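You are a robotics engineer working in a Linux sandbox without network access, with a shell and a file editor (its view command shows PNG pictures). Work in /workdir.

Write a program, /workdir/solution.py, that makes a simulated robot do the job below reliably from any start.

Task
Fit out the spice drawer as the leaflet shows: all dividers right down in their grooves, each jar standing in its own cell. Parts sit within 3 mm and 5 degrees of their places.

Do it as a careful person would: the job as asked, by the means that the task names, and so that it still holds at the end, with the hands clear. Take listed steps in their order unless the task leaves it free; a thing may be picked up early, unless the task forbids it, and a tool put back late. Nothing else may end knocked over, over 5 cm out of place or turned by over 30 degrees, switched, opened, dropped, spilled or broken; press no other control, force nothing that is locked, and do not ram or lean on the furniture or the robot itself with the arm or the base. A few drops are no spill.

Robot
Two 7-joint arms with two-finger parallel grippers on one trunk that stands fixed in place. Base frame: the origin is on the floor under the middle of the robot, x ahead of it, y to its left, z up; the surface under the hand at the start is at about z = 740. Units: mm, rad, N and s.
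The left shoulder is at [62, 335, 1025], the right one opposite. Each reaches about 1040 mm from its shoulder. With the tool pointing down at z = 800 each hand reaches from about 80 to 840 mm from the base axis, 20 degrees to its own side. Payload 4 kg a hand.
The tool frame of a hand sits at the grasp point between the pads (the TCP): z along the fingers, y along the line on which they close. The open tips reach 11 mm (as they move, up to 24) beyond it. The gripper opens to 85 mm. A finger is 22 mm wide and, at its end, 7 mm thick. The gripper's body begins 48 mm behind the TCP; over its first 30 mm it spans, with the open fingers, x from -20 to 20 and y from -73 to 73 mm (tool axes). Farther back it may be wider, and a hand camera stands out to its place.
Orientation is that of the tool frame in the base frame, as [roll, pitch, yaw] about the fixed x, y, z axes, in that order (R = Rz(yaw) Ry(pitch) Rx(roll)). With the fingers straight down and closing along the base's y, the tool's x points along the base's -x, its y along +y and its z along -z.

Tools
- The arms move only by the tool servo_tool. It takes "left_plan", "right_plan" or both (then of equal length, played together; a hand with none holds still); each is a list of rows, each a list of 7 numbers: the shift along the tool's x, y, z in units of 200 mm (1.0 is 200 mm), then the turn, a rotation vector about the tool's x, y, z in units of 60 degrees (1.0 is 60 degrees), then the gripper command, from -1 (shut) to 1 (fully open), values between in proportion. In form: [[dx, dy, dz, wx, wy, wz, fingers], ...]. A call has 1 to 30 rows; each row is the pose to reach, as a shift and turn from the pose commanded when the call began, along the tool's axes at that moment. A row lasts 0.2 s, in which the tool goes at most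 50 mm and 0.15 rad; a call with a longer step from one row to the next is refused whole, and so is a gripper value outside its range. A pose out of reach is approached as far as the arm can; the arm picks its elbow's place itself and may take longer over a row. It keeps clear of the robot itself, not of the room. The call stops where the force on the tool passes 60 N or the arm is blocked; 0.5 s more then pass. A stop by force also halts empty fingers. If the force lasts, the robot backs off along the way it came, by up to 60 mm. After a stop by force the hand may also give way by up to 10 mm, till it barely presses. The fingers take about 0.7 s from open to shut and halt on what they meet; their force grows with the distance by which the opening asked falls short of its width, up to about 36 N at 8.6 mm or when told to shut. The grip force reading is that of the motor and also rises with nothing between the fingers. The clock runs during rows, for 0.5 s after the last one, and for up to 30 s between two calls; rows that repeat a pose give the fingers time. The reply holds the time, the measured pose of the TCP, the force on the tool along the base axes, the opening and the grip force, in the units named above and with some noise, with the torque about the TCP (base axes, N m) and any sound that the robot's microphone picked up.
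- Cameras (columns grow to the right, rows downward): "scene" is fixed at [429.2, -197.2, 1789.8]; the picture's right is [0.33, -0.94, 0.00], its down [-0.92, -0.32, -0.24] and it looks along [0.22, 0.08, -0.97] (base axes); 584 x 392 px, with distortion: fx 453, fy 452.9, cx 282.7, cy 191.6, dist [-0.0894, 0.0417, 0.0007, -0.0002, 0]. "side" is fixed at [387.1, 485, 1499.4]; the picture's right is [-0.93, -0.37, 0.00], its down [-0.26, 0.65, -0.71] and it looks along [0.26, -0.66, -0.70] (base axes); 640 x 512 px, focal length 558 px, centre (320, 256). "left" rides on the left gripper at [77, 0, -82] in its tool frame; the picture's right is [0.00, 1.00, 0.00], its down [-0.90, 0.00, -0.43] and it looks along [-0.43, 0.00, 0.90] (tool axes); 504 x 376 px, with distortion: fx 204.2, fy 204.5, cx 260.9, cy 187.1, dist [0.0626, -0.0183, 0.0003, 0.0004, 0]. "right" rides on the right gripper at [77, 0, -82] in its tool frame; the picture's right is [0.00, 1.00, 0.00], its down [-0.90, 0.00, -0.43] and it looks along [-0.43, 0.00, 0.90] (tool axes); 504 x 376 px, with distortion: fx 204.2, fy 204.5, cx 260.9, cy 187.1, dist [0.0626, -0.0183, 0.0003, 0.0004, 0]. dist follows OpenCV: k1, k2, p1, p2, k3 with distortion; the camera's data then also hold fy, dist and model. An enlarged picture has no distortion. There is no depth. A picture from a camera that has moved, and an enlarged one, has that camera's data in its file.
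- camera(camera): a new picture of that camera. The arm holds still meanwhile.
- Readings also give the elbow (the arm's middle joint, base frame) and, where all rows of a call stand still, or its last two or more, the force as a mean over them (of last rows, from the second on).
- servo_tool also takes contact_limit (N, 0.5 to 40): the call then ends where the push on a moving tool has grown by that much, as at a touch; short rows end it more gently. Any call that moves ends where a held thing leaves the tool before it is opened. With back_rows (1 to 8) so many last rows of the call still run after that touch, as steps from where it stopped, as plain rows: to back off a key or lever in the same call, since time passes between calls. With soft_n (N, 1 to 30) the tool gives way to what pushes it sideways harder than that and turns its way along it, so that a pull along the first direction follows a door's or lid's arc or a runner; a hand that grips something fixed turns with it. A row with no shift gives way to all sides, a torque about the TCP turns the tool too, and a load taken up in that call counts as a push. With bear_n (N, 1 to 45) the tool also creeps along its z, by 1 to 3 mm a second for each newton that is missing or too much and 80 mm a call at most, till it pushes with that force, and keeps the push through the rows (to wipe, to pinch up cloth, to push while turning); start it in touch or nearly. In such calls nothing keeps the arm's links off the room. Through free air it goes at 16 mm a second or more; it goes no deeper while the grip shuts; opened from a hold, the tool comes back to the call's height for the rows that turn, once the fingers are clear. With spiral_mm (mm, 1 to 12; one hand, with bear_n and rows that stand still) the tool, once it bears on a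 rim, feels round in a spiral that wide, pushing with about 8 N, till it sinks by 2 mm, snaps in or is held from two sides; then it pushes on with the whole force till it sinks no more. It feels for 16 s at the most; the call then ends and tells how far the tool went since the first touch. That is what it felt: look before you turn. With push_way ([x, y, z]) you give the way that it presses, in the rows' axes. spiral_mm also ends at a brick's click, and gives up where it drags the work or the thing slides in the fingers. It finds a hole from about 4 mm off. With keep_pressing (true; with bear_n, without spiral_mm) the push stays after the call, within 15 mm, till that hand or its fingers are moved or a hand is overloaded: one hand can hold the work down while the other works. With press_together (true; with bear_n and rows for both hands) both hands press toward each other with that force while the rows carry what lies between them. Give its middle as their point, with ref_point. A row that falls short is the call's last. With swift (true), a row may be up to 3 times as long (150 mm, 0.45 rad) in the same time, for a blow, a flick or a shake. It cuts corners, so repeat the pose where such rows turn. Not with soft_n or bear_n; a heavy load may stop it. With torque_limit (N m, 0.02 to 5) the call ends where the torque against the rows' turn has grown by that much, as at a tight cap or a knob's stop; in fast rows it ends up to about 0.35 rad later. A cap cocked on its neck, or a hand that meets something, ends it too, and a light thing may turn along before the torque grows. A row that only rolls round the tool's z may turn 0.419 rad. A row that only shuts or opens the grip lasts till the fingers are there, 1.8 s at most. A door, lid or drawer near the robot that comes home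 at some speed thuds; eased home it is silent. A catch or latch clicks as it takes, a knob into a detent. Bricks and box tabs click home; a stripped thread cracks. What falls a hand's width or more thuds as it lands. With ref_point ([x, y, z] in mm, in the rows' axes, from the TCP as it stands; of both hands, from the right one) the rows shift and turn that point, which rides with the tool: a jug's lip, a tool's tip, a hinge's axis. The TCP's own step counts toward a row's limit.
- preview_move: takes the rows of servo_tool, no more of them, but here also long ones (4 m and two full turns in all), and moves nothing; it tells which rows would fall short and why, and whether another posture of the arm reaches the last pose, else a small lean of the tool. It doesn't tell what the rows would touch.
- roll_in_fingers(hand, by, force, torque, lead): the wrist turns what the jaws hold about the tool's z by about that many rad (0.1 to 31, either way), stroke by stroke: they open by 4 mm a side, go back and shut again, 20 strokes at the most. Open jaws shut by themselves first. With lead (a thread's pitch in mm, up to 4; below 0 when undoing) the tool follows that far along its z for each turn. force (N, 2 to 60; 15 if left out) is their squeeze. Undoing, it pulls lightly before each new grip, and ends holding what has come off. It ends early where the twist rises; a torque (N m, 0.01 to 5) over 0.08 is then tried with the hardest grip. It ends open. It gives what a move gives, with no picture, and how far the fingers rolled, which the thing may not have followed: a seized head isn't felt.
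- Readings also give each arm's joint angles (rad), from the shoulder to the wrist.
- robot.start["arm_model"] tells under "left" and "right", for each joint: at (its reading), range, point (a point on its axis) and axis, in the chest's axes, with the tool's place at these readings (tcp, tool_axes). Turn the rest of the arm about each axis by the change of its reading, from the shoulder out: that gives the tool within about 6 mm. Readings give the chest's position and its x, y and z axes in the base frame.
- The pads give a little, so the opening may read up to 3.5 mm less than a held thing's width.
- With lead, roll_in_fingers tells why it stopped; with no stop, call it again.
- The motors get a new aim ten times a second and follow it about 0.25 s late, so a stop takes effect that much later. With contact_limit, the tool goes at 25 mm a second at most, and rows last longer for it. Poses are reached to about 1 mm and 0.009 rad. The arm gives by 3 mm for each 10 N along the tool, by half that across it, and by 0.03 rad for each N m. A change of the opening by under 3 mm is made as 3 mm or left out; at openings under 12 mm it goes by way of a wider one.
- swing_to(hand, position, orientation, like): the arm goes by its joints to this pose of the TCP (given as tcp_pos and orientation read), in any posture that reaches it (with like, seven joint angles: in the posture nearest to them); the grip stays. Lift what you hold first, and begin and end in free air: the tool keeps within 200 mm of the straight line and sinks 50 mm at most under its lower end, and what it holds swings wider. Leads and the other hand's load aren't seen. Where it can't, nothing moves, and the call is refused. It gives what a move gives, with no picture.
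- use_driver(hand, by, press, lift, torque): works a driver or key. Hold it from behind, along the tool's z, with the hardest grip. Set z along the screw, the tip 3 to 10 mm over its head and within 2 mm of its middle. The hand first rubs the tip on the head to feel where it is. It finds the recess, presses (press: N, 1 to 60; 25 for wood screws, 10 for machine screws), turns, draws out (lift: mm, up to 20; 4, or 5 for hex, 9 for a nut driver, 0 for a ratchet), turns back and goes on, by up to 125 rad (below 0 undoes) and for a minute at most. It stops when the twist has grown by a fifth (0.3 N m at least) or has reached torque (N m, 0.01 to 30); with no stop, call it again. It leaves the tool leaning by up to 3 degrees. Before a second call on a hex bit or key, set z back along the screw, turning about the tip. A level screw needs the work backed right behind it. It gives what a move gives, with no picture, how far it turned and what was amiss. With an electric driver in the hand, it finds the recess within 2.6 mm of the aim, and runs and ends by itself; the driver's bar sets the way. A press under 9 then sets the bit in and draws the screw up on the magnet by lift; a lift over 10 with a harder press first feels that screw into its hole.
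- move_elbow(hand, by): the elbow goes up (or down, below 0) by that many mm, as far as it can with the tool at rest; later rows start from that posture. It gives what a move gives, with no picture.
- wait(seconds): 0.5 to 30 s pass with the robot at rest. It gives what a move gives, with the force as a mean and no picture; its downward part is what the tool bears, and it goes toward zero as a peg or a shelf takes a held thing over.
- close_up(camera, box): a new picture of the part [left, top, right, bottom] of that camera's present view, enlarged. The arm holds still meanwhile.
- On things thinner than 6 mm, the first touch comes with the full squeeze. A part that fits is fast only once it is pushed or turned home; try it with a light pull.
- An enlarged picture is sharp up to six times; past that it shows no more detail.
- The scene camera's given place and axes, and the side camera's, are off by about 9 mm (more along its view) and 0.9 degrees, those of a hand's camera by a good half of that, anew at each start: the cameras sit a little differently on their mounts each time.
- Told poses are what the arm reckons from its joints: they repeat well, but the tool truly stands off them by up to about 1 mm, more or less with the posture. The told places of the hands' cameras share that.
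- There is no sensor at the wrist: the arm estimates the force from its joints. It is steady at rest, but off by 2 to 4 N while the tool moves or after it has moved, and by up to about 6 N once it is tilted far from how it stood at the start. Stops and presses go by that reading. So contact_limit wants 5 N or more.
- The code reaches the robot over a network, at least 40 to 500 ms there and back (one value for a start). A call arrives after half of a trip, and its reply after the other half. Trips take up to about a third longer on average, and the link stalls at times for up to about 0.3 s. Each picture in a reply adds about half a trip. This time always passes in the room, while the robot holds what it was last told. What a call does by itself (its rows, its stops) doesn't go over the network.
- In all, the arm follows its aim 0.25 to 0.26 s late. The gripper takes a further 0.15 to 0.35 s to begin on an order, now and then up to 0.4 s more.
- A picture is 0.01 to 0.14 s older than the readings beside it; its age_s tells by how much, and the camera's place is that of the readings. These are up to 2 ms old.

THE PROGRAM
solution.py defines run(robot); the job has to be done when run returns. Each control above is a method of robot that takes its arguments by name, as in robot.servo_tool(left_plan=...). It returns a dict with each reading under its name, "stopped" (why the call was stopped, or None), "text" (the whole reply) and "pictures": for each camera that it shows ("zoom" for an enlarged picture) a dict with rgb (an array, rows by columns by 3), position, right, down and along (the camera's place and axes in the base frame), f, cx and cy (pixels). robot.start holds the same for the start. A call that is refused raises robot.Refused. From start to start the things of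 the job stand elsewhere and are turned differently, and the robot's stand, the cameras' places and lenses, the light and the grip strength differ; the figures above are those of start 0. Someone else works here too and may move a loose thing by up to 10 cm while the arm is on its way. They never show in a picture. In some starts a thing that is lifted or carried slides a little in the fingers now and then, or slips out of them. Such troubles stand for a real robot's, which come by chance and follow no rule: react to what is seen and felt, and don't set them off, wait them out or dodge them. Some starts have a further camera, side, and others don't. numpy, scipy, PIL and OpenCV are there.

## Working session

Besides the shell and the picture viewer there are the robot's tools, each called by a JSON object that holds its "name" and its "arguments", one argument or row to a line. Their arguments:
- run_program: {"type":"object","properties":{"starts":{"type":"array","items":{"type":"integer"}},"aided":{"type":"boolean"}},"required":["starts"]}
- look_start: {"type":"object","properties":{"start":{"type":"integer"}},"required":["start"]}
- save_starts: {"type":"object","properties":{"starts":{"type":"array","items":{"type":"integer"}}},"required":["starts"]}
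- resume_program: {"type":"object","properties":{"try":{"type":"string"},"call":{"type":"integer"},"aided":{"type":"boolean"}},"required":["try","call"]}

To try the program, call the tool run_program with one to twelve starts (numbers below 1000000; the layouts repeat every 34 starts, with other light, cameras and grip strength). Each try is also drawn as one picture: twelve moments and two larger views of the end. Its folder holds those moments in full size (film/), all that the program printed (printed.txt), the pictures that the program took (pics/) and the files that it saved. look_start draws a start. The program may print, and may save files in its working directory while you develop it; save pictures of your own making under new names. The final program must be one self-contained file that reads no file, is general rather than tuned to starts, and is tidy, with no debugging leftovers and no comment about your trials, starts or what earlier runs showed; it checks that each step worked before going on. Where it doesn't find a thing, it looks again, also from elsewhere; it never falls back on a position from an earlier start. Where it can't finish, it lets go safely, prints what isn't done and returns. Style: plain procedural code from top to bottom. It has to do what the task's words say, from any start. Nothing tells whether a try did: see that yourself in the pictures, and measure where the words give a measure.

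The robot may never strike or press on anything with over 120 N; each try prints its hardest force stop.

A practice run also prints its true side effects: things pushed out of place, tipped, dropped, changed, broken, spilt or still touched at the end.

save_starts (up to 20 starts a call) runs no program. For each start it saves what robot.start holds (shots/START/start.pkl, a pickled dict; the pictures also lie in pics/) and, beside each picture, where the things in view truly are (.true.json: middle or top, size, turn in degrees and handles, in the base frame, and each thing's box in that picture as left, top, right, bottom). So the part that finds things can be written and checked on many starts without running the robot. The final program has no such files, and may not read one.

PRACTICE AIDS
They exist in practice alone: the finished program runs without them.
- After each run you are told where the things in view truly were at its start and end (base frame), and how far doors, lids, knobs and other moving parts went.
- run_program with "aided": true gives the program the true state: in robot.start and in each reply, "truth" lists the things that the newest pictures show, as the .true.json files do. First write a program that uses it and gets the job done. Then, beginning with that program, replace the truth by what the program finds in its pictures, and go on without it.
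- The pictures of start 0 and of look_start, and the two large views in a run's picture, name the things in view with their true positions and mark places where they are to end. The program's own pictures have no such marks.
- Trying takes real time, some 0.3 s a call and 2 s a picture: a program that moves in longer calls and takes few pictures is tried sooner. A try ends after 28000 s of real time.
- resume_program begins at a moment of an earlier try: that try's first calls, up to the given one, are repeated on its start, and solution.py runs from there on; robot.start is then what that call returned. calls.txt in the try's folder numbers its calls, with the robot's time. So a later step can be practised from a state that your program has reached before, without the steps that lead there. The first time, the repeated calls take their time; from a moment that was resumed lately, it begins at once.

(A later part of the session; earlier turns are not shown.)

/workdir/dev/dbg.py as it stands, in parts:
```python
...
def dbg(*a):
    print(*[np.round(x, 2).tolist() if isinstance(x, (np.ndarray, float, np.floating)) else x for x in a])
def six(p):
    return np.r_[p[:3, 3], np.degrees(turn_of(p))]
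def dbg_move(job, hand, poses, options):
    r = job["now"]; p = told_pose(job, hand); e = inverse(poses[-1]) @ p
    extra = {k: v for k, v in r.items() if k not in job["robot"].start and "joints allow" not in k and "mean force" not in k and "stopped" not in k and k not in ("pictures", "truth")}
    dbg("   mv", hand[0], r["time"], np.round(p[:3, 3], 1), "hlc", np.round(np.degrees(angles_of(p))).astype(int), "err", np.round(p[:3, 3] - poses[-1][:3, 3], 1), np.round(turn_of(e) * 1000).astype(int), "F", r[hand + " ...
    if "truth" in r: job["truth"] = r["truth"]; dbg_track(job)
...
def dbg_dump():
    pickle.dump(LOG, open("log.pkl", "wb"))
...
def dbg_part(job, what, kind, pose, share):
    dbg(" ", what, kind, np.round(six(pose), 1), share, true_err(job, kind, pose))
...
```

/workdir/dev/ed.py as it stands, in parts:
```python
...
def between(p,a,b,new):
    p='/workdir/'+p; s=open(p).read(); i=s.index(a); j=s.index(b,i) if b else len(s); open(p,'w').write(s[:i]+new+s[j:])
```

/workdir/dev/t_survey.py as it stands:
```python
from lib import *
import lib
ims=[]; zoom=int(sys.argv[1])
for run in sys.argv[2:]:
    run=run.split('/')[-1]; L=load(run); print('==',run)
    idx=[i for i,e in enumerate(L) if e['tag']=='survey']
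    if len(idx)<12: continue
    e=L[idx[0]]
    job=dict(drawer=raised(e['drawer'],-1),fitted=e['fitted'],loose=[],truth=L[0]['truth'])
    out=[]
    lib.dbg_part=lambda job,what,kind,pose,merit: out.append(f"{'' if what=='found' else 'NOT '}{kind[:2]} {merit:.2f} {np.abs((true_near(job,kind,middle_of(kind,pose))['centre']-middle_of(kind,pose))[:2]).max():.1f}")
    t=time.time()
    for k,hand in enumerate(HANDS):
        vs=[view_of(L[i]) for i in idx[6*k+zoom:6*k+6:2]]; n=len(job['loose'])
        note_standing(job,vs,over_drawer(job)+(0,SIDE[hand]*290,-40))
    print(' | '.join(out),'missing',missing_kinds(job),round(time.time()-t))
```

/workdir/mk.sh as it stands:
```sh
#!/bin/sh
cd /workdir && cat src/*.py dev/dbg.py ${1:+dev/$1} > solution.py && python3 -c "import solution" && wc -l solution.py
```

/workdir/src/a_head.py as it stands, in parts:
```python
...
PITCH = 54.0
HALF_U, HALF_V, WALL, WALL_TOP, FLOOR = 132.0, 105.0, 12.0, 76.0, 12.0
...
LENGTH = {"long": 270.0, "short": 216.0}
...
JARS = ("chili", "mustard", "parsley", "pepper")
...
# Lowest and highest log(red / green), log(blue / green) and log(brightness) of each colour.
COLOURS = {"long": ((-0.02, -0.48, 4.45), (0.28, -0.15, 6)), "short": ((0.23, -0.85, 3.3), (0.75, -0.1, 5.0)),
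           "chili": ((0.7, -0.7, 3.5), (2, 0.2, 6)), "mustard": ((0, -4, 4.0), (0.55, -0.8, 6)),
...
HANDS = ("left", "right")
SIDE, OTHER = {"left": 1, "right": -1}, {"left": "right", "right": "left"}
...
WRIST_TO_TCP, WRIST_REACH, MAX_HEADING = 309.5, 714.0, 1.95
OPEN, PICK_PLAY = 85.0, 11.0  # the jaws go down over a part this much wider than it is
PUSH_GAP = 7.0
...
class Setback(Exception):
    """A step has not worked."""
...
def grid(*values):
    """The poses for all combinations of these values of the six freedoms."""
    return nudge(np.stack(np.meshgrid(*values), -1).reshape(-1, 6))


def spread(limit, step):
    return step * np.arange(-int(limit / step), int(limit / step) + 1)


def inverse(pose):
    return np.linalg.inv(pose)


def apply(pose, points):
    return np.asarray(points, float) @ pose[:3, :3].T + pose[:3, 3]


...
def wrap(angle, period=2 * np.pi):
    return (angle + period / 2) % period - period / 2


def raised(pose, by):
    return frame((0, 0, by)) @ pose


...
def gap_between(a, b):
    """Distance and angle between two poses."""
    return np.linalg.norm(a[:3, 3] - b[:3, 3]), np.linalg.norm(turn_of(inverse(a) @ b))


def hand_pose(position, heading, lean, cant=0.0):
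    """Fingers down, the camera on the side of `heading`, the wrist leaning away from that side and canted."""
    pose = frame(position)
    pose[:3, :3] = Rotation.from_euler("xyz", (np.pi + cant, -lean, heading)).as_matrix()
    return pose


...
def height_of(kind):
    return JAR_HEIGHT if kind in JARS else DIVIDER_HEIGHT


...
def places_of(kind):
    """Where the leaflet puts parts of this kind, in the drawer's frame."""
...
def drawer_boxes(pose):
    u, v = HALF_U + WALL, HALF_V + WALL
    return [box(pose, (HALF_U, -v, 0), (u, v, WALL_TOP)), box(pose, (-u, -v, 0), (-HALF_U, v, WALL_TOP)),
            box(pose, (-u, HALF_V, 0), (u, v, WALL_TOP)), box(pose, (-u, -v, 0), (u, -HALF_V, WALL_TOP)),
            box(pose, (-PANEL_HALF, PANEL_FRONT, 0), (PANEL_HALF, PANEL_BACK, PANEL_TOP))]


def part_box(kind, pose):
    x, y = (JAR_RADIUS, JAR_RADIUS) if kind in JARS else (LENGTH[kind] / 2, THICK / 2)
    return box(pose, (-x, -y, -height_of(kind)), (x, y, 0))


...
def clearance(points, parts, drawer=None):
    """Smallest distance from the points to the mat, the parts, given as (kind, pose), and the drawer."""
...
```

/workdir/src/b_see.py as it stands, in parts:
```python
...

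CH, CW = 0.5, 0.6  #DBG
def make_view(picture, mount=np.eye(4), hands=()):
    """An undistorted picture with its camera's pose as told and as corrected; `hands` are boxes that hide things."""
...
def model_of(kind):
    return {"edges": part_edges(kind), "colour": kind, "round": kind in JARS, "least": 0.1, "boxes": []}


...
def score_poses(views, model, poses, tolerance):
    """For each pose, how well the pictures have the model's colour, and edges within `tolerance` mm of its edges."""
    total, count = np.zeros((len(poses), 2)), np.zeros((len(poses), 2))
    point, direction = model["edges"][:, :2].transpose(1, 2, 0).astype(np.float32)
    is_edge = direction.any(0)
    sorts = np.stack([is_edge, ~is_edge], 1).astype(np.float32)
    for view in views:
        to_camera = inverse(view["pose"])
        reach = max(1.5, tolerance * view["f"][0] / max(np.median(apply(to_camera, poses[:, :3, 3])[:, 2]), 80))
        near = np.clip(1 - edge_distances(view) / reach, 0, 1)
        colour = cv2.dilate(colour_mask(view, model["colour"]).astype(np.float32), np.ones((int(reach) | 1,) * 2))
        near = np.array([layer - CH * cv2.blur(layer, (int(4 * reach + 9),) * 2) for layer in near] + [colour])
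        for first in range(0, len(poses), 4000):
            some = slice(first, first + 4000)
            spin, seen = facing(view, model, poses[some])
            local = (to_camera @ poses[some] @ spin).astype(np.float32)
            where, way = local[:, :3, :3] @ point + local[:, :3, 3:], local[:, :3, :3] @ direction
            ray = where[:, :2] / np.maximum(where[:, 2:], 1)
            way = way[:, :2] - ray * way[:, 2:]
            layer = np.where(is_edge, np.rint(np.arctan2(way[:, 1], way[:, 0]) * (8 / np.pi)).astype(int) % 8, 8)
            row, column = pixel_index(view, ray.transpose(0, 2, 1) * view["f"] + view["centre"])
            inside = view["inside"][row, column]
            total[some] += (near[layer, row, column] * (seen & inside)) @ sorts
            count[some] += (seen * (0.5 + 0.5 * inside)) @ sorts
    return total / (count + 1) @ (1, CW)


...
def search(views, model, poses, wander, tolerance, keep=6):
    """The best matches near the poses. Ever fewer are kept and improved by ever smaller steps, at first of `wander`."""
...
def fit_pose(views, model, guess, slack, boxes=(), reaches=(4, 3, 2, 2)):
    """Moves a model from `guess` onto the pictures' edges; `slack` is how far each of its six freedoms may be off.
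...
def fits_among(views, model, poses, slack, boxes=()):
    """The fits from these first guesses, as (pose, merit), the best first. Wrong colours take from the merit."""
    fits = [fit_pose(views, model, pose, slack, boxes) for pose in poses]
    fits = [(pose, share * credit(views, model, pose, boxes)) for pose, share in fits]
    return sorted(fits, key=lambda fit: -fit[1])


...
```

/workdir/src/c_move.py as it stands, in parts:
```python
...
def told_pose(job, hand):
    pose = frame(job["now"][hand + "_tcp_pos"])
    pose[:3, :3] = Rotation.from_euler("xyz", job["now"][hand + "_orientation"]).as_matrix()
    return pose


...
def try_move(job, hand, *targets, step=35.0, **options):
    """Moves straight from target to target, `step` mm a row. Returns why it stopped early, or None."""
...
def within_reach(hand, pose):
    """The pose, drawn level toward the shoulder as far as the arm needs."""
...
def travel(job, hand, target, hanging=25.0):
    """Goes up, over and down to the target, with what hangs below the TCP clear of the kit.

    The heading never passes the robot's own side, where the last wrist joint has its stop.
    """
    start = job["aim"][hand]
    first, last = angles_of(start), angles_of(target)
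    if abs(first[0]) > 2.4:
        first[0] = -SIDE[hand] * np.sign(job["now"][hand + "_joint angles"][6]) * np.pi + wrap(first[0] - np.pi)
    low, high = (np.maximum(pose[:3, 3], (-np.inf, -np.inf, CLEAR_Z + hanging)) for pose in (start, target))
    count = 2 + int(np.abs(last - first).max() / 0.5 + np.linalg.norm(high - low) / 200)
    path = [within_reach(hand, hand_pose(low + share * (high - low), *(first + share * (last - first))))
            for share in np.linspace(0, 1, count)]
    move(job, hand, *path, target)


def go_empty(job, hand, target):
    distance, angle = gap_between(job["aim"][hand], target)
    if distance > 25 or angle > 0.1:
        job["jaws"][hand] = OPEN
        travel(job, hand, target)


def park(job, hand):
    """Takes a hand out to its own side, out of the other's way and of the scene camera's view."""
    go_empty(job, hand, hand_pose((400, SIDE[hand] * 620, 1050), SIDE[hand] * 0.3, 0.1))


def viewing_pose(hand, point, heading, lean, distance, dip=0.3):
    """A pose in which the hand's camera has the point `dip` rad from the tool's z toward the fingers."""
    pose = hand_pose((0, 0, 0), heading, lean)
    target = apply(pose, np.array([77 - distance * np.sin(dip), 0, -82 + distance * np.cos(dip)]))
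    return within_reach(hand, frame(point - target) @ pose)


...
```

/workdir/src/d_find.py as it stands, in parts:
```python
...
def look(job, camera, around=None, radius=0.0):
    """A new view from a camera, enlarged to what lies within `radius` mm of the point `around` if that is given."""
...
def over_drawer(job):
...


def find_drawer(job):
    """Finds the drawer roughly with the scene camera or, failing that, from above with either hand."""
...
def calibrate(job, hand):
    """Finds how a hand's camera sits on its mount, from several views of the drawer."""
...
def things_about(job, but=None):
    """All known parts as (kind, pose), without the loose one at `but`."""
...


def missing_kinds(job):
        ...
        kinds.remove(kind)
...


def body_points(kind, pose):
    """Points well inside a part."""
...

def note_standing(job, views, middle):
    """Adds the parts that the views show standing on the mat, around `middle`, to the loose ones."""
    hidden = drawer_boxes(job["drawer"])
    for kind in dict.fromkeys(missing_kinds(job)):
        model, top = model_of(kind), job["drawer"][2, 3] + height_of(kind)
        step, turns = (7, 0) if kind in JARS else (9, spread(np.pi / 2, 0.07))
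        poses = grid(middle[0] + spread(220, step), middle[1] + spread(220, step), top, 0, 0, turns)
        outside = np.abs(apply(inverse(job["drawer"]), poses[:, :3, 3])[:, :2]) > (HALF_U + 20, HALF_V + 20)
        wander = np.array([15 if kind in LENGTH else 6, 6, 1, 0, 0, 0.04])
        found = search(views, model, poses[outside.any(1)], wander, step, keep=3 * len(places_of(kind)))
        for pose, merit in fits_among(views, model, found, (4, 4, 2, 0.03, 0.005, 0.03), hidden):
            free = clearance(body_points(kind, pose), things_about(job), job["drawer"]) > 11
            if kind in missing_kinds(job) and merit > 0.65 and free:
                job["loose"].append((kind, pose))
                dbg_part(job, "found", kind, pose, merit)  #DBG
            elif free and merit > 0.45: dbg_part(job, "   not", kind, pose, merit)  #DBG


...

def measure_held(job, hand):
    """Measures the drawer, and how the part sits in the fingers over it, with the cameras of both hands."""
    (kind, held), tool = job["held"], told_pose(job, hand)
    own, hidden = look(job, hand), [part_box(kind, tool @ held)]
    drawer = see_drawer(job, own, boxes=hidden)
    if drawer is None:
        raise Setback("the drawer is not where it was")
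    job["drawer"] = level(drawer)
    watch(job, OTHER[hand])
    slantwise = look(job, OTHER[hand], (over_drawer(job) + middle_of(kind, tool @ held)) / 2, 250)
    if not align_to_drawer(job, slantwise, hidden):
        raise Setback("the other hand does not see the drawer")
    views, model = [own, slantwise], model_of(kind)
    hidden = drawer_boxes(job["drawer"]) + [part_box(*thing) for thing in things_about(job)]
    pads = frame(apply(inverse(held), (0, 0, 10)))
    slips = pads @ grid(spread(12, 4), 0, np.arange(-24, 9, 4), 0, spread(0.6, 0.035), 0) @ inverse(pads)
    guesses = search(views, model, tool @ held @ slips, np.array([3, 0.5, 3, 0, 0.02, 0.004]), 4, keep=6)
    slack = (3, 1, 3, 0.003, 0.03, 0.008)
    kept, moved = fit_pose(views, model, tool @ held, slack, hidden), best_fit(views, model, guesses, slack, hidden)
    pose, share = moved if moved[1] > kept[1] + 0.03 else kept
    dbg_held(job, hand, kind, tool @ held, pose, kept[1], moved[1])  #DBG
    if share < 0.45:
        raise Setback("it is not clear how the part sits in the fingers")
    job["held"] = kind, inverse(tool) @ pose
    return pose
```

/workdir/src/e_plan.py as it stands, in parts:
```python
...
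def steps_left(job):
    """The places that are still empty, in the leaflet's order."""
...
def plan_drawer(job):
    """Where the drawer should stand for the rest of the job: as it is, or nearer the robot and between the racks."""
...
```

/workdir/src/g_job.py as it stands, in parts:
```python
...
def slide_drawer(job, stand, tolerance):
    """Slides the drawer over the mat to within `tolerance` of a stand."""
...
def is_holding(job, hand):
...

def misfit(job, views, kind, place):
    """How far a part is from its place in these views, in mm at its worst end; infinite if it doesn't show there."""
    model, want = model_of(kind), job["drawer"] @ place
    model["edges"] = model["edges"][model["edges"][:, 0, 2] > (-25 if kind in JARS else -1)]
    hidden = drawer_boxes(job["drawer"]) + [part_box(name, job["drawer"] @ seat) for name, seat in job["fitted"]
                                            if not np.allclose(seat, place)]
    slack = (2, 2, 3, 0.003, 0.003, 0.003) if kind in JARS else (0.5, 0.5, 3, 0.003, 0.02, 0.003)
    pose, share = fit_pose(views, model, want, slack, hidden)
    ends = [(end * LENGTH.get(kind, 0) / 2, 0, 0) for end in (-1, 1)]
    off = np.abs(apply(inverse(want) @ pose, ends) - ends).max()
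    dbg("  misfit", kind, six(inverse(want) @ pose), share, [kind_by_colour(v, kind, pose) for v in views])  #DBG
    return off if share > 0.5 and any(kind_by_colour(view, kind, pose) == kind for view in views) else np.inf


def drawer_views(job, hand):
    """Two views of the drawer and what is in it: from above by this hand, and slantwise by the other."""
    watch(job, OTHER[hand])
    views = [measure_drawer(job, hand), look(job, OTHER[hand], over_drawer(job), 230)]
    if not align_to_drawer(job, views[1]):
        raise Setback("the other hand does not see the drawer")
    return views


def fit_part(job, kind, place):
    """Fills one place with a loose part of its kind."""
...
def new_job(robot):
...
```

View /workdir/start0/pics/000_scene.png

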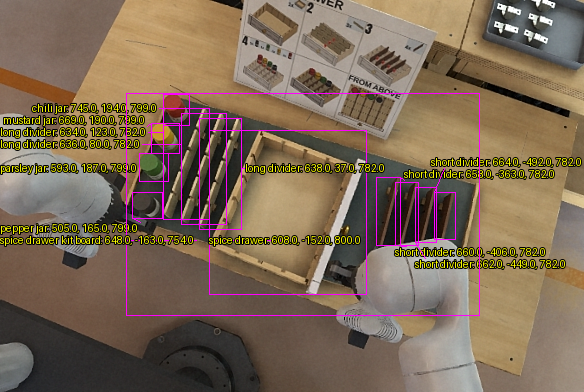

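```bash
cd /workdir && python3 - <<'E'
import sys; sys.path.insert(0,'dev'); from ed import *
sub('src/a_head.py','"long": ((-0.02, -0.48, 4.45), (0.28, -0.15, 6)), "short": ((0.23, -0.85, 3.3), (0.75, -0.1, 5.0))','"long": ((0.0, -0.55, 4.2), (0.33, -0.15, 6)), "short": ((0.2, -0.92, 3.1), (0.78, -0.1, 5.0))')
sub('src/b_see.py','CH, CW = 0.5, 0.6  #DBG\n','')
sub('src/b_see.py','(1, CW)','(1, 0.6)')
sub('src/b_see.py','layer - CH *','layer - 0.5 *')
between('src/d_find.py','def note_standing','def measure_held','''def obstacles(job, but=None):
    return drawer_boxes(job["drawer"]) + [part_box(*thing) for thing in things_about(job, but)]


def note_standing(job, views, middle):
    """Adds the parts that the views show standing on the mat, around `middle`, to the loose ones."""
    for kind in dict.fromkeys(missing_kinds(job)):
        model, top = model_of(kind), job["drawer"][2, 3] + height_of(kind)
        step, turns = (7, 0) if kind in JARS else (9, spread(np.pi / 2, 0.07))
        poses = grid(middle[0] + spread(220, step), middle[1] + spread(220, step), top, 0, 0, turns)
        outside = np.abs(apply(inverse(job["drawer"]), poses[:, :3, 3])[:, :2]) > (HALF_U + 20, HALF_V + 20)
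        wander = np.array([15 if kind in LENGTH else 6, 6, 1, 0, 0, 0.04])
        found = search(views, model, poses[outside.any(1)], wander, step, keep=3 * len(places_of(kind)))
        if kind in LENGTH:
            found = (found[:, None] @ grid(spread(PITCH, PITCH), 0, 0, 0, 0, 0)).reshape(-1, 4, 4)
        while kind in missing_kinds(job):
            found = [pose for pose in found if clearance(body_points(kind, pose), things_about(job), job["drawer"]) > 9]
            fits = fits_among(views, model, found, (4, 4, 2, 0.03, 0.005, 0.03), obstacles(job))
            if fits: dbg_part(job, "found" if fits[0][1] >= 0.62 else "   not", kind, *fits[0])  #DBG
            if not fits or fits[0][1] < 0.62:
                break
            job["loose"].append((kind, fits[0][0]))
            found = [pose for pose, merit in fits[1:] if merit > 0.3]


def views_around(job, hand, point, distance=300):
    """Three views of a point by one hand, from different sides."""
    park(job, OTHER[hand])
    views = []
    for heading, lean in ((-0.9, 0.7), (0.9, 0.7), (0, 0.25)):
        go_empty(job, hand, viewing_pose(hand, point, SIDE[hand] * heading, lean, distance, 0.2))
        views.append(look(job, hand))
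    return views


def survey(job):
    """Finds the loose parts on both sides of the drawer."""
    job["loose"] = []
    for hand in HANDS:
        middle = over_drawer(job) + (0, SIDE[hand] * 290, -40)
        if missing_kinds(job):
            note_standing(job, views_around(job, hand, middle), middle)


def look_closely(job, hand, part):
    """Measures a loose part, and checks those that stand by it, with the hand's camera. Returns the part's new pose."""
    view = look(job, hand)
    for index, (kind, pose) in enumerate(job["loose"]):
        if pose is part or kind in JARS and gap_between(pose, part)[0] < 130:
            slack = (3, 3, 0.7, 0.003, 0.003, 0.02) if kind in JARS else (1, 3, 0.7, 0.01, 0.003, 0.02)
            seen, merit = fits_among([view], model_of(kind), [pose], slack, obstacles(job, pose))[0]
            dbg_part(job, "close" if pose is part else "  by", kind, seen, merit)  #DBG
            if pose is part:
                if merit < 0.5:
                    raise Setback("a part is not where it was")
                found = seen
                job["loose"][index] = kind, seen
    return found


''')
sub('src/d_find.py','''    kept, moved = fit_pose(views, model, tool @ held, slack, hidden), best_fit(views, model, guesses, slack, hidden)
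''','''    kept, moved = (fits_among(views, model, poses, slack, hidden)[0] for poses in ([tool @ held], guesses))
''')
sub('src/d_find.py','''    hidden = drawer_boxes(job["drawer"]) + [part_box(*thing) for thing in things_about(job)]
    pads''','''    hidden = obstacles(job)
    pads''')
between('src/g_job.py','def misfit','def drawer_views','''def misfit(job, views, kind, place):
    """How far a part is from its place in these views, in mm at its worst end; infinite if it doesn't show there."""
    model, want = model_of(kind), job["drawer"] @ place
    model["edges"] = model["edges"][model["edges"][:, 0, 2] > (-25 if kind in JARS else -1)]
    hidden = drawer_boxes(job["drawer"]) + [part_box(name, job["drawer"] @ seat) for name, seat in job["fitted"]
                                            if not np.allclose(seat, place)]
    slack = (2, 2, 3, 0.003, 0.003, 0.003) if kind in JARS else (0.5, 0.5, 3, 0.003, 0.02, 0.003)
    pose, merit = fits_among(views, model, [want], slack, hidden)[0]
    ends = [(end * LENGTH.get(kind, 0) / 2, 0, 0) for end in (-1, 1)]
    dbg("  misfit", kind, six(inverse(want) @ pose), merit)  #DBG
    return np.abs(apply(inverse(want) @ pose, ends) - ends).max() if merit > 0.5 else np.inf


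''')
sub('src/c_move.py','''    if abs(first[0]) > 2.4:
        first[0] = -SIDE[hand] * np.sign(job["now"][hand + "_joint angles"][6]) * np.pi + wrap(first[0] - np.pi)
''','')
between('src/c_move.py','def park','def viewing_pose','''def parking_pose(hand):
    return hand_pose((400, SIDE[hand] * 620, 1050), SIDE[hand] * 0.3, 0.1)


def park(job, hand):
    """Takes a hand out to its own side, out of the other's way and of the scene camera's view."""
    go_empty(job, hand, parking_pose(hand))


def unwind(job, hand):
    """Swings an empty hand to its parking place, into a posture in which its joints are far from their stops."""
    pose = parking_pose(hand)
    try:
        job["now"] = job["robot"].swing_to(hand=hand, position=pose[:3, 3].tolist(), like=EASY_POSTURE,
                                           orientation=Rotation.from_matrix(pose[:3, :3]).as_euler("xyz").tolist())
        job["aim"][hand] = told_pose(job, hand)
        dbg_move(job, hand, [pose], {})  #DBG
    except job["robot"].Refused:
        dbg("SWING REFUSED")  #DBG
        park(job, hand)


''')
sub('src/a_head.py','OPEN, PICK_PLAY =','EASY_POSTURE = [-0.4, 0.3, 0.2, 1.6, 0.0, 1.4, 0.0]\nOPEN, PICK_PLAY =')
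E
cat > dev/run2.py <<'E'

def run(robot):
    job = new_job(robot)
    job["truth"] = job["truth0"] = robot.start.get("truth")
    try:
        for hand in HANDS: unwind(job, hand)
        job["tag"] = "find"; find_drawer(job)
        job["tag"] = "calib"
        for hand in HANDS: calibrate(job, hand)
        job["home"] = job["drawer"]
        job["tag"] = "survey"; survey(job)
        dbg("missing", missing_kinds(job))
        job["tag"] = "slide"; stand = plan_drawer(job); dbg("STAND", (stand - job["drawer"])[:2, 3]); slide_drawer(job, stand, 8)
        while steps_left(job):
            fit_part(job, *steps_left(job)[0])
        job["tag"] = "back"
        if gap_between(job["home"], job["drawer"])[0] > 35: slide_drawer(job, job["home"], 25)
        for hand in HANDS: park(job, hand)
        print("DONE", job["now"]["time"])
    except Setback as e:
        print("TROUBLE", job["now"]["time"], job["tag"], e)
        if not (job["held"] and is_holding(job, job["holder"])):
            job["held"] = None; job["tag"] = "drop"
            for hand in sorted(HANDS, key=lambda h: job["aim"][h][2, 3]): try_move(job, hand, within_reach(hand, raised(job["aim"][hand], 60))); park(job, hand)
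            look(job, "scene", over_drawer(job), 500)
            for hand in HANDS: views_around(job, hand, over_drawer(job) + (0, SIDE[hand] * 290, -40))
            views_around(job, "left", over_drawer(job))
        print([t for t in job["truth"] or [] if t["tilt"]])
    finally:
        dbg_dump(); print(" " * 3000)
E
sed -i 's/lib.dbg_part=lambda/lib.dbg_part=lambda/' dev/t_survey.py
./mk.sh run2.py && cd dev && (OMP_NUM_THREADS=1 python3 t_survey.py 0 ../runs/013_start{12,21,22,23,24,25} > ../tmp/s1.txt & OMP_NUM_THREADS=1 python3 t_survey.py 0 ../runs/013_start{26,27,28,29,3,6} > ../tmp/s2.txt; wait; cat ../tmp/s1.txt ../tmp/s2.txt)
```

```text
1292 solution.py
== 013_start12
lo 0.82 0.1 | lo 0.82 0.1 | lo 0.79 0.5 | ch 0.94 0.4 | mu 0.90 0.5 | pa 0.85 1.2 | pe 0.88 0.2 | sh 0.90 1.4 | sh 0.87 1.4 | sh 0.85 1.1 | sh 0.85 1.2 missing [] 18
== 013_start21
lo 0.83 1.9 | lo 0.81 1.6 | lo 0.79 1.1 | NOT sh 0.27 411.2 | ch 0.72 3.0 | mu 0.93 3.0 | pa 0.89 1.9 | pe 0.78 1.4 | sh 0.94 1.1 | sh 0.91 1.0 | sh 0.91 1.8 | sh 0.91 1.0 missing [] 18
== 013_start22
lo 0.84 0.6 | lo 0.82 0.7 | lo 0.80 0.6 | ch 0.87 1.2 | mu 0.92 0.5 | pa 0.90 0.7 | pe 0.87 0.3 | sh 0.93 0.6 | sh 0.92 0.2 | sh 0.91 0.6 | sh 0.89 0.1 missing [] 17
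== 013_start23
lo 0.88 0.5 | lo 0.84 0.5 | lo 0.84 0.4 | NOT sh 0.45 584.5 | ch 0.87 0.3 | mu 0.95 0.4 | pa 0.91 0.2 | pe 0.86 0.4 | sh 0.94 0.8 | sh 0.92 0.7 | sh 0.92 0.7 | sh 0.92 0.6 missing [] 17
== 013_start24
lo 0.80 0.3 | lo 0.80 0.4 | lo 0.79 0.4 | ch 0.85 0.5 | mu 0.92 0.1 | pa 0.85 0.5 | pe 0.82 0.4 | sh 0.95 0.9 | sh 0.93 0.9 | sh 0.90 0.7 | sh 0.88 0.1 missing [] 17
== 013_start25
lo 0.89 1.0 | lo 0.89 1.0 | lo 0.83 1.1 | ch 0.84 0.6 | mu 0.91 0.2 | pa 0.88 1.1 | pe 0.83 1.7 | sh 0.91 0.5 | sh 0.90 0.2 | sh 0.88 0.3 | sh 0.88 0.1 missing [] 17
== 013_start26
lo 0.89 0.2 | lo 0.84 0.4 | lo 0.83 0.7 | ch 0.86 0.4 | mu 0.96 0.8 | pa 0.91 0.4 | pe 0.88 0.9 | sh 0.96 0.7 | sh 0.94 0.9 | sh 0.91 1.3 | sh 0.90 1.0 missing [] 18
== 013_start27
lo 0.86 0.7 | lo 0.85 0.4 | lo 0.83 0.1 | ch 0.75 1.7 | mu 0.90 0.6 | pa 0.89 0.7 | pe 0.85 0.7 | sh 0.96 1.6 | sh 0.94 1.8 | sh 0.93 1.4 | sh 0.91 1.3 missing [] 17
== 013_start28
== 013_start29
lo 0.84 0.5 | lo 0.84 0.6 | lo 0.78 0.6 | ch 0.90 1.3 | mu 0.88 0.7 | pa 0.87 0.7 | pe 0.86 1.1 | sh 0.92 0.9 | sh 0.92 0.9 | sh 0.90 1.3 | sh 0.89 1.3 missing [] 17
== 013_start3
lo 0.85 1.6 | lo 0.85 1.5 | lo 0.83 1.6 | NOT sh 0.31 420.9 | ch 0.80 2.4 | mu 0.88 1.3 | pa 0.88 0.6 | pe 0.81 1.0 | sh 0.94 0.2 | sh 0.94 0.5 | sh 0.93 0.3 | sh 0.87 0.5 missing [] 18
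== 013_start6
lo 0.80 0.4 | lo 0.78 1.2 | lo 0.77 0.7 | ch 0.88 0.4 | mu 0.88 0.6 | pa 0.87 0.4 | pe 0.78 0.8 | sh 0.93 0.9 | sh 0.93 0.8 | sh 0.90 0.9 | sh 0.90 1.0 missing [] 17
```

{"name": "run_program", "arguments": {
  "starts": [30,31,32,33,34,35,36,37],
  "aided": true
}}

```text
start 30: the program crashed; ended at 146 s after 52 calls; force stops 0; side effects: none; picture: runs/014_start30/film.png
truly, at the start (base frame, mm): spice drawer middle [584.0, -147.0, 800.0], turned -89.0 degrees; long divider middle [574.0, 53.0, 782.0], turned 1.0 degrees; long divider middle [573.0, 96.0, 782.0], turned 1.0 degrees; long divider middle [572.0, 139.0, 782.0], turned 1.0 degrees; short divider middle [584.0, -347.0, 782.0], turned 1.0 degrees; short divider middle [585.0, -390.0, 782.0], turned 1.0 degrees; short divider middle [586.0, -433.0, 782.0], turned 1.0 degrees; short divider middle [587.0, -476.0, 782.0], turned 1.0 degrees; chili jar middle [667.0, 219.0, 799.0], turned -179.0 degrees; mustard jar middle [598.0, 192.0, 799.0], turned 27.0 degrees; parsley jar middle [532.0, 204.0, 799.0], turned -85.0 degrees; pepper jar middle [456.0, 202.0, 799.0], turned -73.0 degrees; spice drawer kit board middle [579.0, -147.0, 754.0], turned -89.0 degrees
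truly, at the end (base frame, mm): spice drawer middle [584.0, -147.0, 800.0], turned -89.0 degrees; long divider middle [574.0, 53.0, 782.0], turned 1.0 degrees; long divider middle [573.0, 96.0, 782.0], turned 1.0 degrees; long divider middle [572.0, 139.0, 782.0], turned 1.0 degrees; short divider middle [584.0, -347.0, 782.0], turned 1.0 degrees; short divider middle [585.0, -390.0, 782.0], turned 1.0 degrees; short divider middle [586.0, -433.0, 782.0], turned 1.0 degrees; short divider middle [587.0, -476.0, 782.0], turned 1.0 degrees; chili jar middle [667.0, 219.0, 799.0], turned -179.0 degrees; mustard jar middle [598.0, 192.0, 799.0], turned 27.0 degrees; parsley jar middle [532.0, 204.0, 799.0], turned -85.0 degrees; pepper jar middle [456.0, 202.0, 799.0], turned -73.0 degrees
                                                                                                                                                                                                                 
Traceback (most recent call last):
  File "solution.py", line 1277, in run
    fit_part(job, *steps_left(job)[0])
    ~~~~~~~~^^^^^^^^^^^^^^^^^^^^^^^^^^
  File "solution.py", line 1187, in fit_part
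    plan = pick_up(job, plan, place)
  File "solution.py", line 1064, in pick_up
    (park if plan["across"] else watch)(job, OTHER[hand])
    ~~~~~~~~~~~~~~~~~~~~~~~~~~~~~~~~~~~^^^^^^^^^^^^^^^^^^
  File "solution.py", line 694, in watch
    go_empty(job, hand, viewing_pose(hand, apply(job["drawer"], (0, 0, WALL_TOP + 20)), heading, 0.85, 560, 0.0))
    ~~~~~~~~^^^^^^^^^^^^^^^^^^^^^^^^^^^^^^^^^^^^^^^^^^^^^^^^^^^^^^^^^^^^^^^^^^^^^^^^^^^^^^^^^^^^^^^^^^^^^^^^^^^^^
  File "solution.py", line 659, in go_empty
    travel(job, hand, target)
    ~~~~~~^^^^^^^^^^^^^^^^^^^
  File "solution.py", line 652, in travel
    move(job, hand, *path, target)
    ~~~~^^^^^^^^^^^^^^^^^^^^^^^^^^
  File "solution.py", line 606, in move
    raise Setback(f"the {hand} hand did not get through its move ({stopped})")
<run_path>.Setback: the right hand did not get through its move (the arm fell short)

During handling of the above exception, another exception occurred:

Traceback (most recent call last):
  File "solution.py", line 1288, in run
    for hand in HANDS: views_around(job, hand, over_drawer(job) + (0, SIDE[hand] * 290, -40))
                       ~~~~~~~~~~~~^^^^^^^^^^^^^^^^^^^^^^^^^^^^^^^^^^^^^^^^^^^^^^^^^^^^^^^^^^
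  File "solution.py", line 848, in views_around
    go_empty(job, hand, viewing_pose(hand, point, SIDE[hand] * heading, lean, distance, 0.2))
    ~~~~~~~~^^^^^^^^^^^^^^^^^^^^^^^^^^^^^^^^^^^^^^^^^^^^^^^^^^^^^^^^^^^^^^^^^^^^^^^^^^^^^^^^^
  File "solution.py", line 659, in go_empty
    travel(job, hand, target)
    ~~~~~~^^^^^^^^^^^^^^^^^^^
  File "solution.py", line 652, in travel
    move(job, hand, *path, target)
    ~~~~^^^^^^^^^^^^^^^^^^^^^^^^^^
  File "solution.py", line 606, in move
    raise Setback(f"the {hand} hand did not get through its move ({stopped})")
<run_path>.Setback: the right hand did not get through its move (the arm fell short)

start 31: the program ran to its end; ended at 432 s after 239 calls; force stops 0; side effects: spice chili is still touched; picture: runs/014_start31/film.png
truly, at the start (base frame, mm): spice drawer middle [645.0, -93.0, 800.0], turned -89.0 degrees; long divider middle [635.0, 107.0, 782.0], turned 1.0 degrees; long divider middle [634.0, 150.0, 782.0], turned 1.0 degrees; long divider middle [633.0, 193.0, 782.0], turned 1.0 degrees; short divider middle [644.0, -293.0, 782.0], turned 1.0 degrees; short divider middle [645.0, -336.0, 782.0], turned 1.0 degrees; short divider middle [646.0, -379.0, 782.0], turned 1.0 degrees; short divider middle [647.0, -422.0, 782.0], turned 1.0 degrees; chili jar middle [745.0, 262.0, 799.0], turned -109.0 degrees; mustard jar middle [678.0, 252.0, 799.0], turned -73.0 degrees; parsley jar middle [593.0, 258.0, 799.0], turned -85.0 degrees; pepper jar middle [518.0, 257.0, 799.0], turned -73.0 degrees; spice drawer kit board middle [640.0, -93.0, 754.0], turned -89.0 degrees
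truly, at the end (base frame, mm): spice drawer middle [645.0, -93.0, 800.0], turned -89.0 degrees; long divider middle [665.0, -92.0, 794.0], turned -89.0 degrees; long divider middle [719.0, -91.0, 794.0], turned -89.0 degrees; long divider middle [611.0, -93.0, 794.0], turned -89.0 degrees; short divider middle [663.0, -11.0, 794.0], turned 1.0 degrees; short divider middle [664.0, -65.0, 794.0], turned 1.0 degrees; short divider middle [665.0, -119.0, 794.0], turned 1.0 degrees; short divider middle [667.0, -173.0, 794.0], turned 1.0 degrees; chili jar middle [744.0, 89.0, 915.0], turned -119.0 degrees; mustard jar middle [678.0, 252.0, 799.0], turned -73.0 degrees; parsley jar middle [594.0, 258.0, 799.0], turned -85.0 degrees; pepper jar middle [518.0, 257.0, 799.0], turned -73.0 degrees; spice drawer leaflet middle [959.0, -50.0, 873.0], turned -93.0 degrees; spice drawer kit board middle [640.0, -93.0, 754.0], turned -89.0 degrees

start 32: the program ran to its end; ended at 111 s after 38 calls; force stops 0; side effects: none; picture: runs/014_start32/film.png
truly, at the start (base frame, mm): spice drawer middle [603.0, -78.0, 800.0], turned -90.0 degrees; long divider middle [597.0, 122.0, 782.0], turned 0.0 degrees; long divider middle [596.0, 165.0, 782.0], turned 0.0 degrees; long divider middle [596.0, 208.0, 782.0], turned 0.0 degrees; short divider middle [600.0, -278.0, 782.0], turned 0.0 degrees; short divider middle [600.0, -321.0, 782.0], turned 0.0 degrees; short divider middle [600.0, -364.0, 782.0], turned 0.0 degrees; short divider middle [601.0, -407.0, 782.0], turned 0.0 degrees; chili jar middle [709.0, 275.0, 799.0], turned -110.0 degrees; mustard jar middle [632.0, 292.0, 799.0], turned -113.0 degrees; parsley jar middle [557.0,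 274.0, 799.0], turned -86.0 degrees; pepper jar middle [481.0, 273.0, 799.0], turned -74.0 degrees; spice drawer kit board middle [598.0, -78.0, 754.0], turned -90.0 degrees
truly, at the end (base frame, mm): spice drawer middle [603.0, -78.0, 800.0], turned -90.0 degrees; long divider middle [597.0, 122.0, 782.0], turned 0.0 degrees; long divider middle [596.0, 165.0, 782.0], turned 0.0 degrees; long divider middle [596.0, 208.0, 782.0], turned 0.0 degrees; short divider middle [600.0, -278.0, 782.0], turned 0.0 degrees; short divider middle [600.0, -321.0, 782.0], turned 0.0 degrees; short divider middle [600.0, -364.0, 782.0], turned 0.0 degrees; short divider middle [601.0, -407.0, 782.0], turned 0.0 degrees; chili jar middle [709.0, 275.0, 799.0], turned -110.0 degrees; mustard jar middle [632.0, 292.0, 799.0], turned -113.0 degrees; parsley jar middle [557.0, 274.0, 799.0], turned -86.0 degrees; pepper jar middle [481.0, 273.0, 799.0], turned -74.0 degrees; spice drawer kit board middle [598.0, -78.0, 754.0], turned -90.0 degrees; spice drawer leaflet middle [894.0, -126.0, 873.0], turned -94.0 degrees

start 33: the program ran to its end; ended at 533 s after 252 calls; force stops 0; side effects: spice chili is still touched; picture: runs/014_start33/film.png
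truly, at the start (base frame, mm): spice drawer middle [688.0, -66.0, 800.0], turned -173.0 degrees; long divider middle [692.0, 130.0, 782.0], turned 3.0 degrees; long divider middle [690.0, 173.0, 782.0], turned 3.0 degrees; long divider middle [687.0, 216.0, 782.0], turned 3.0 degrees; short divider middle [713.0, -269.0, 782.0], turned 3.0 degrees; short divider middle [715.0, -312.0, 782.0], turned 3.0 degrees; short divider middle [717.0, -355.0, 782.0], turned 3.0 degrees; short divider middle [720.0, -398.0, 782.0], turned 3.0 degrees; chili jar middle [798.0, 288.0, 799.0], turned -107.0 degrees; mustard jar middle [722.0, 284.0, 799.0], turned -95.0 degrees; parsley jar middle [646.0, 280.0, 799.0], turned -83.0 degrees; pepper jar middle [570.0, 276.0, 799.0], turned -71.0 degrees; spice drawer kit board middle [702.0, -69.0, 754.0], turned -87.0 degrees
truly, at the end (base frame, mm): spice drawer middle [647.0, -72.0, 800.0], turned -174.0 degrees; long divider middle [649.0, -92.0, 794.0], turned 6.0 degrees; long divider middle [654.0, -145.0, 794.0], turned 6.0 degrees; long divider middle [643.0, -38.0, 794.0], turned 6.0 degrees; short divider middle [730.0, -83.0, 794.0], turned 96.0 degrees; short divider middle [675.0, -89.0, 794.0], turned 96.0 degrees; short divider middle [622.0, -94.0, 794.0], turned 96.0 degrees; short divider middle [568.0, -100.0, 794.0], turned 96.0 degrees; chili jar middle [781.0, 35.0, 915.0], turned -122.0 degrees; mustard jar middle [722.0, 284.0, 799.0], turned -95.0 degrees; parsley jar middle [646.0, 280.0, 799.0], turned -83.0 degrees; pepper jar middle [570.0, 276.0, 799.0], turned -71.0 degrees; spice drawer kit board middle [702.0, -69.0, 754.0], turned -87.0 degrees; spice drawer leaflet middle [1022.0, -56.0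, 873.0], turned -88.0 degrees

start 34: the program crashed; ended at 149 s after 52 calls; force stops 0; side effects: none; picture: runs/014_start34/film.png
truly, at the start (base frame, mm): spice drawer middle [608.0, -152.0, 800.0], turned -2.0 degrees; long divider middle [638.0, 37.0, 782.0], turned 3.0 degrees; long divider middle [636.0, 80.0, 782.0], turned 3.0 degrees; long divider middle [634.0, 123.0, 782.0], turned 3.0 degrees; short divider middle [658.0, -363.0, 782.0], turned 3.0 degrees; short divider middle [660.0, -406.0, 782.0], turned 3.0 degrees; short divider middle [662.0, -449.0, 782.0], turned 3.0 degrees; short divider middle [664.0, -492.0, 782.0], turned 3.0 degrees; chili jar middle [745.0, 194.0, 799.0], turned -107.0 degrees; mustard jar middle [669.0, 190.0, 799.0], turned -95.0 degrees; parsley jar middle [593.0, 187.0, 799.0], turned -83.0 degrees; pepper jar middle [505.0, 164.0, 799.0], turned 113.0 degrees; spice drawer kit board middle [648.0, -163.0, 754.0], turned -87.0 degrees
truly, at the end (base frame, mm): spice drawer middle [608.0, -152.0, 800.0], turned -2.0 degrees; long divider middle [638.0, 37.0, 782.0], turned 3.0 degrees; long divider middle [636.0, 80.0, 782.0], turned 3.0 degrees; long divider middle [634.0, 123.0, 782.0], turned 3.0 degrees; short divider middle [658.0, -363.0, 782.0], turned 3.0 degrees; short divider middle [660.0, -406.0, 782.0], turned 3.0 degrees; short divider middle [662.0, -449.0, 782.0], turned 3.0 degrees; short divider middle [664.0, -492.0, 782.0], turned 3.0 degrees; chili jar middle [745.0, 194.0, 799.0], turned -107.0 degrees; mustard jar middle [669.0, 190.0, 799.0], turned -95.0 degrees; parsley jar middle [593.0, 187.0, 799.0], turned -83.0 degrees; pepper jar middle [505.0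, 164.0, 799.0], turned 113.0 degrees
                                                                                                                                                                                                                 
Traceback (most recent call last):
  File "solution.py", line 1277, in run
    fit_part(job, *steps_left(job)[0])
    ~~~~~~~~^^^^^^^^^^^^^^^^^^^^^^^^^^
  File "solution.py", line 1187, in fit_part
    plan = pick_up(job, plan, place)
  File "solution.py", line 1064, in pick_up
    (park if plan["across"] else watch)(job, OTHER[hand])
    ~~~~~~~~~~~~~~~~~~~~~~~~~~~~~~~~~~~^^^^^^^^^^^^^^^^^^
  File "solution.py", line 694, in watch
    go_empty(job, hand, viewing_pose(hand, apply(job["drawer"], (0, 0, WALL_TOP + 20)), heading, 0.85, 560, 0.0))
    ~~~~~~~~^^^^^^^^^^^^^^^^^^^^^^^^^^^^^^^^^^^^^^^^^^^^^^^^^^^^^^^^^^^^^^^^^^^^^^^^^^^^^^^^^^^^^^^^^^^^^^^^^^^^^
  File "solution.py", line 659, in go_empty
    travel(job, hand, target)
    ~~~~~~^^^^^^^^^^^^^^^^^^^
  File "solution.py", line 652, in travel
    move(job, hand, *path, target)
    ~~~~^^^^^^^^^^^^^^^^^^^^^^^^^^
  File "solution.py", line 606, in move
    raise Setback(f"the {hand} hand did not get through its move ({stopped})")
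<run_path>.Setback: the right hand did not get through its move (the arm fell short)

During handling of the above exception, another exception occurred:

Traceback (most recent call last):
  File "solution.py", line 1288, in run
    for hand in HANDS: views_around(job, hand, over_drawer(job) + (0, SIDE[hand] * 290, -40))
                       ~~~~~~~~~~~~^^^^^^^^^^^^^^^^^^^^^^^^^^^^^^^^^^^^^^^^^^^^^^^^^^^^^^^^^^
  File "solution.py", line 848, in views_around
    go_empty(job, hand, viewing_pose(hand, point, SIDE[hand] * heading, lean, distance, 0.2))
    ~~~~~~~~^^^^^^^^^^^^^^^^^^^^^^^^^^^^^^^^^^^^^^^^^^^^^^^^^^^^^^^^^^^^^^^^^^^^^^^^^^^^^^^^^
  File "solution.py", line 659, in go_empty
    travel(job, hand, target)
    ~~~~~~^^^^^^^^^^^^^^^^^^^
  File "solution.py", line 652, in travel
    move(job, hand, *path, target)
    ~~~~^^^^^^^^^^^^^^^^^^^^^^^^^^
  File "solution.py", line 606, in move
    raise Setback(f"the {hand} hand did not get through its move ({stopped})")
<run_path>.Setback: the right hand did not get through its move (the arm fell short)

start 35: the program ran to its end; ended at 594 s after 369 calls; force stops 0; side effects: none; picture: runs/014_start35/film.png
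truly, at the start (base frame, mm): spice drawer middle [704.0, -100.0, 800.0], turned -89.0 degrees; long divider middle [695.0, 100.0, 782.0], turned 1.0 degrees; long divider middle [694.0, 143.0, 782.0], turned 1.0 degrees; long divider middle [694.0, 186.0, 782.0], turned 1.0 degrees; short divider middle [703.0, -300.0, 782.0], turned 1.0 degrees; short divider middle [704.0, -343.0, 782.0], turned 1.0 degrees; short divider middle [705.0, -386.0, 782.0], turned 1.0 degrees; short divider middle [706.0, -429.0, 782.0], turned 1.0 degrees; chili jar middle [814.0, 236.0, 799.0], turned 84.0 degrees; mustard jar middle [730.0, 253.0, 799.0], turned -97.0 degrees; parsley jar middle [654.0, 251.0, 799.0], turned -85.0 degrees; pepper jar middle [558.0, 267.0, 799.0], turned 55.0 degrees; spice drawer kit board middle [699.0, -100.0, 754.0], turned -89.0 degrees
truly, at the end (base frame, mm): spice drawer middle [698.0, -99.0, 800.0], turned -89.0 degrees; long divider middle [772.0, -98.0, 794.0], turned 91.0 degrees; long divider middle [718.0, -99.0, 794.0], turned -89.0 degrees; long divider middle [664.0, -100.0, 794.0], turned -89.0 degrees; short divider middle [716.0, -18.0, 794.0], turned 1.0 degrees; short divider middle [717.0, -71.0, 794.0], turned 1.0 degrees; short divider middle [718.0, -125.0, 794.0], turned 1.0 degrees; short divider middle [719.0, -179.0, 794.0], turned 1.0 degrees; chili jar middle [796.0, 12.0, 811.0], turned 83.0 degrees; mustard jar middle [798.0, -43.0, 811.0], turned -158.0 degrees; parsley jar middle [800.0, -98.0, 811.0], turned -145.0 degrees; pepper jar middle [801.0, -150.0, 811.0], turned 72.0 degrees

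start 36: the program ran to its end; ended at 341 s after 158 calls; force stops 0; side effects: none; picture: runs/014_start36/film.png
truly, at the start (base frame, mm): spice drawer middle [670.0, -91.0, 800.0], turned -79.0 degrees; long divider middle [638.0, 112.0, 782.0], turned -1.0 degrees; long divider middle [639.0, 155.0, 782.0], turned -1.0 degrees; long divider middle [639.0, 198.0, 782.0], turned -1.0 degrees; short divider middle [632.0, -288.0, 782.0], turned -1.0 degrees; short divider middle [631.0, -331.0, 782.0], turned -1.0 degrees; short divider middle [631.0, -374.0, 782.0], turned -1.0 degrees; short divider middle [630.0, -417.0, 782.0], turned -1.0 degrees; chili jar middle [754.0, 262.0, 799.0], turned -111.0 degrees; mustard jar middle [678.0, 263.0, 799.0], turned -99.0 degrees; parsley jar middle [602.0, 264.0, 799.0], turned -87.0 degrees; pepper jar middle [519.0, 246.0, 799.0], turned -8.0 degrees; spice drawer kit board middle [635.0, -88.0, 754.0], turned -91.0 degrees
truly, at the end (base frame, mm): spice drawer middle [671.0, -91.0, 800.0], turned -79.0 degrees; long divider middle [638.0, -97.0, 794.0], turned -79.0 degrees; long divider middle [691.0, -87.0, 794.0], turned -79.0 degrees; long divider middle [744.0, -77.0, 794.0], turned -79.0 degrees; short divider middle [632.0, -288.0, 782.0], turned -1.0 degrees; short divider middle [631.0, -331.0, 782.0], turned -1.0 degrees; short divider middle [631.0, -374.0, 782.0], turned -1.0 degrees; short divider middle [630.0, -417.0, 782.0], turned -1.0 degrees; chili jar middle [754.0, 262.0, 799.0], turned -111.0 degrees; mustard jar middle [678.0, 263.0, 799.0], turned -99.0 degrees; parsley jar middle [603.0, 264.0, 799.0], turned -87.0 degrees; pepper jar middle [519.0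, 246.0, 799.0], turned -8.0 degrees; spice drawer kit board middle [635.0, -88.0, 754.0], turned -91.0 degrees; spice drawer leaflet middle [962.0, -155.0, 873.0], turned -93.0 degrees

start 37: the program ran to its end; ended at 276 s after 113 calls; force stops 0; side effects: none; picture: runs/014_start37/film.png
truly, at the start (base frame, mm): spice drawer middle [692.0, 30.0, 800.0], turned 174.0 degrees; long divider middle [743.0, 234.0, 782.0], turned -2.0 degrees; long divider middle [744.0, 277.0, 782.0], turned -2.0 degrees; long divider middle [746.0, 320.0, 782.0], turned -2.0 degrees; short divider middle [729.0, -165.0, 782.0], turned -2.0 degrees; short divider middle [727.0, -208.0, 782.0], turned -2.0 degrees; short divider middle [726.0, -251.0, 782.0], turned -2.0 degrees; short divider middle [724.0, -294.0, 782.0], turned -2.0 degrees; chili jar middle [862.0, 382.0, 799.0], turned -112.0 degrees; mustard jar middle [786.0, 385.0, 799.0], turned -100.0 degrees; parsley jar middle [710.0, 388.0, 799.0], turned -88.0 degrees; pepper jar middle [634.0, 390.0, 799.0], turned -76.0 degrees
truly, at the end (base frame, mm): spice drawer middle [682.0, 31.0, 800.0], turned 174.0 degrees; long divider middle [696.0, 35.0, 802.0], turned -7.0 degrees; long divider middle [674.0, -43.0, 794.0], turned -6.0 degrees; long divider middle [746.0, 320.0, 782.0], turned -2.0 degrees; short divider middle [729.0, -165.0, 782.0], turned -2.0 degrees; short divider middle [727.0, -208.0, 782.0], turned -2.0 degrees; short divider middle [726.0, -251.0, 782.0], turned -2.0 degrees; short divider middle [724.0, -294.0, 782.0], turned -2.0 degrees; chili jar middle [862.0, 382.0, 799.0], turned -112.0 degrees; mustard jar middle [786.0, 385.0, 799.0], turned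 -100.0 degrees; parsley jar middle [710.0, 388.0, 799.0], turned -88.0 degrees; pepper jar middle [634.0, 390.0, 799.0], turned -76.0 degrees; spice drawer kit board middle [736.0, 35.0, 754.0], turned -92.0 degrees
```

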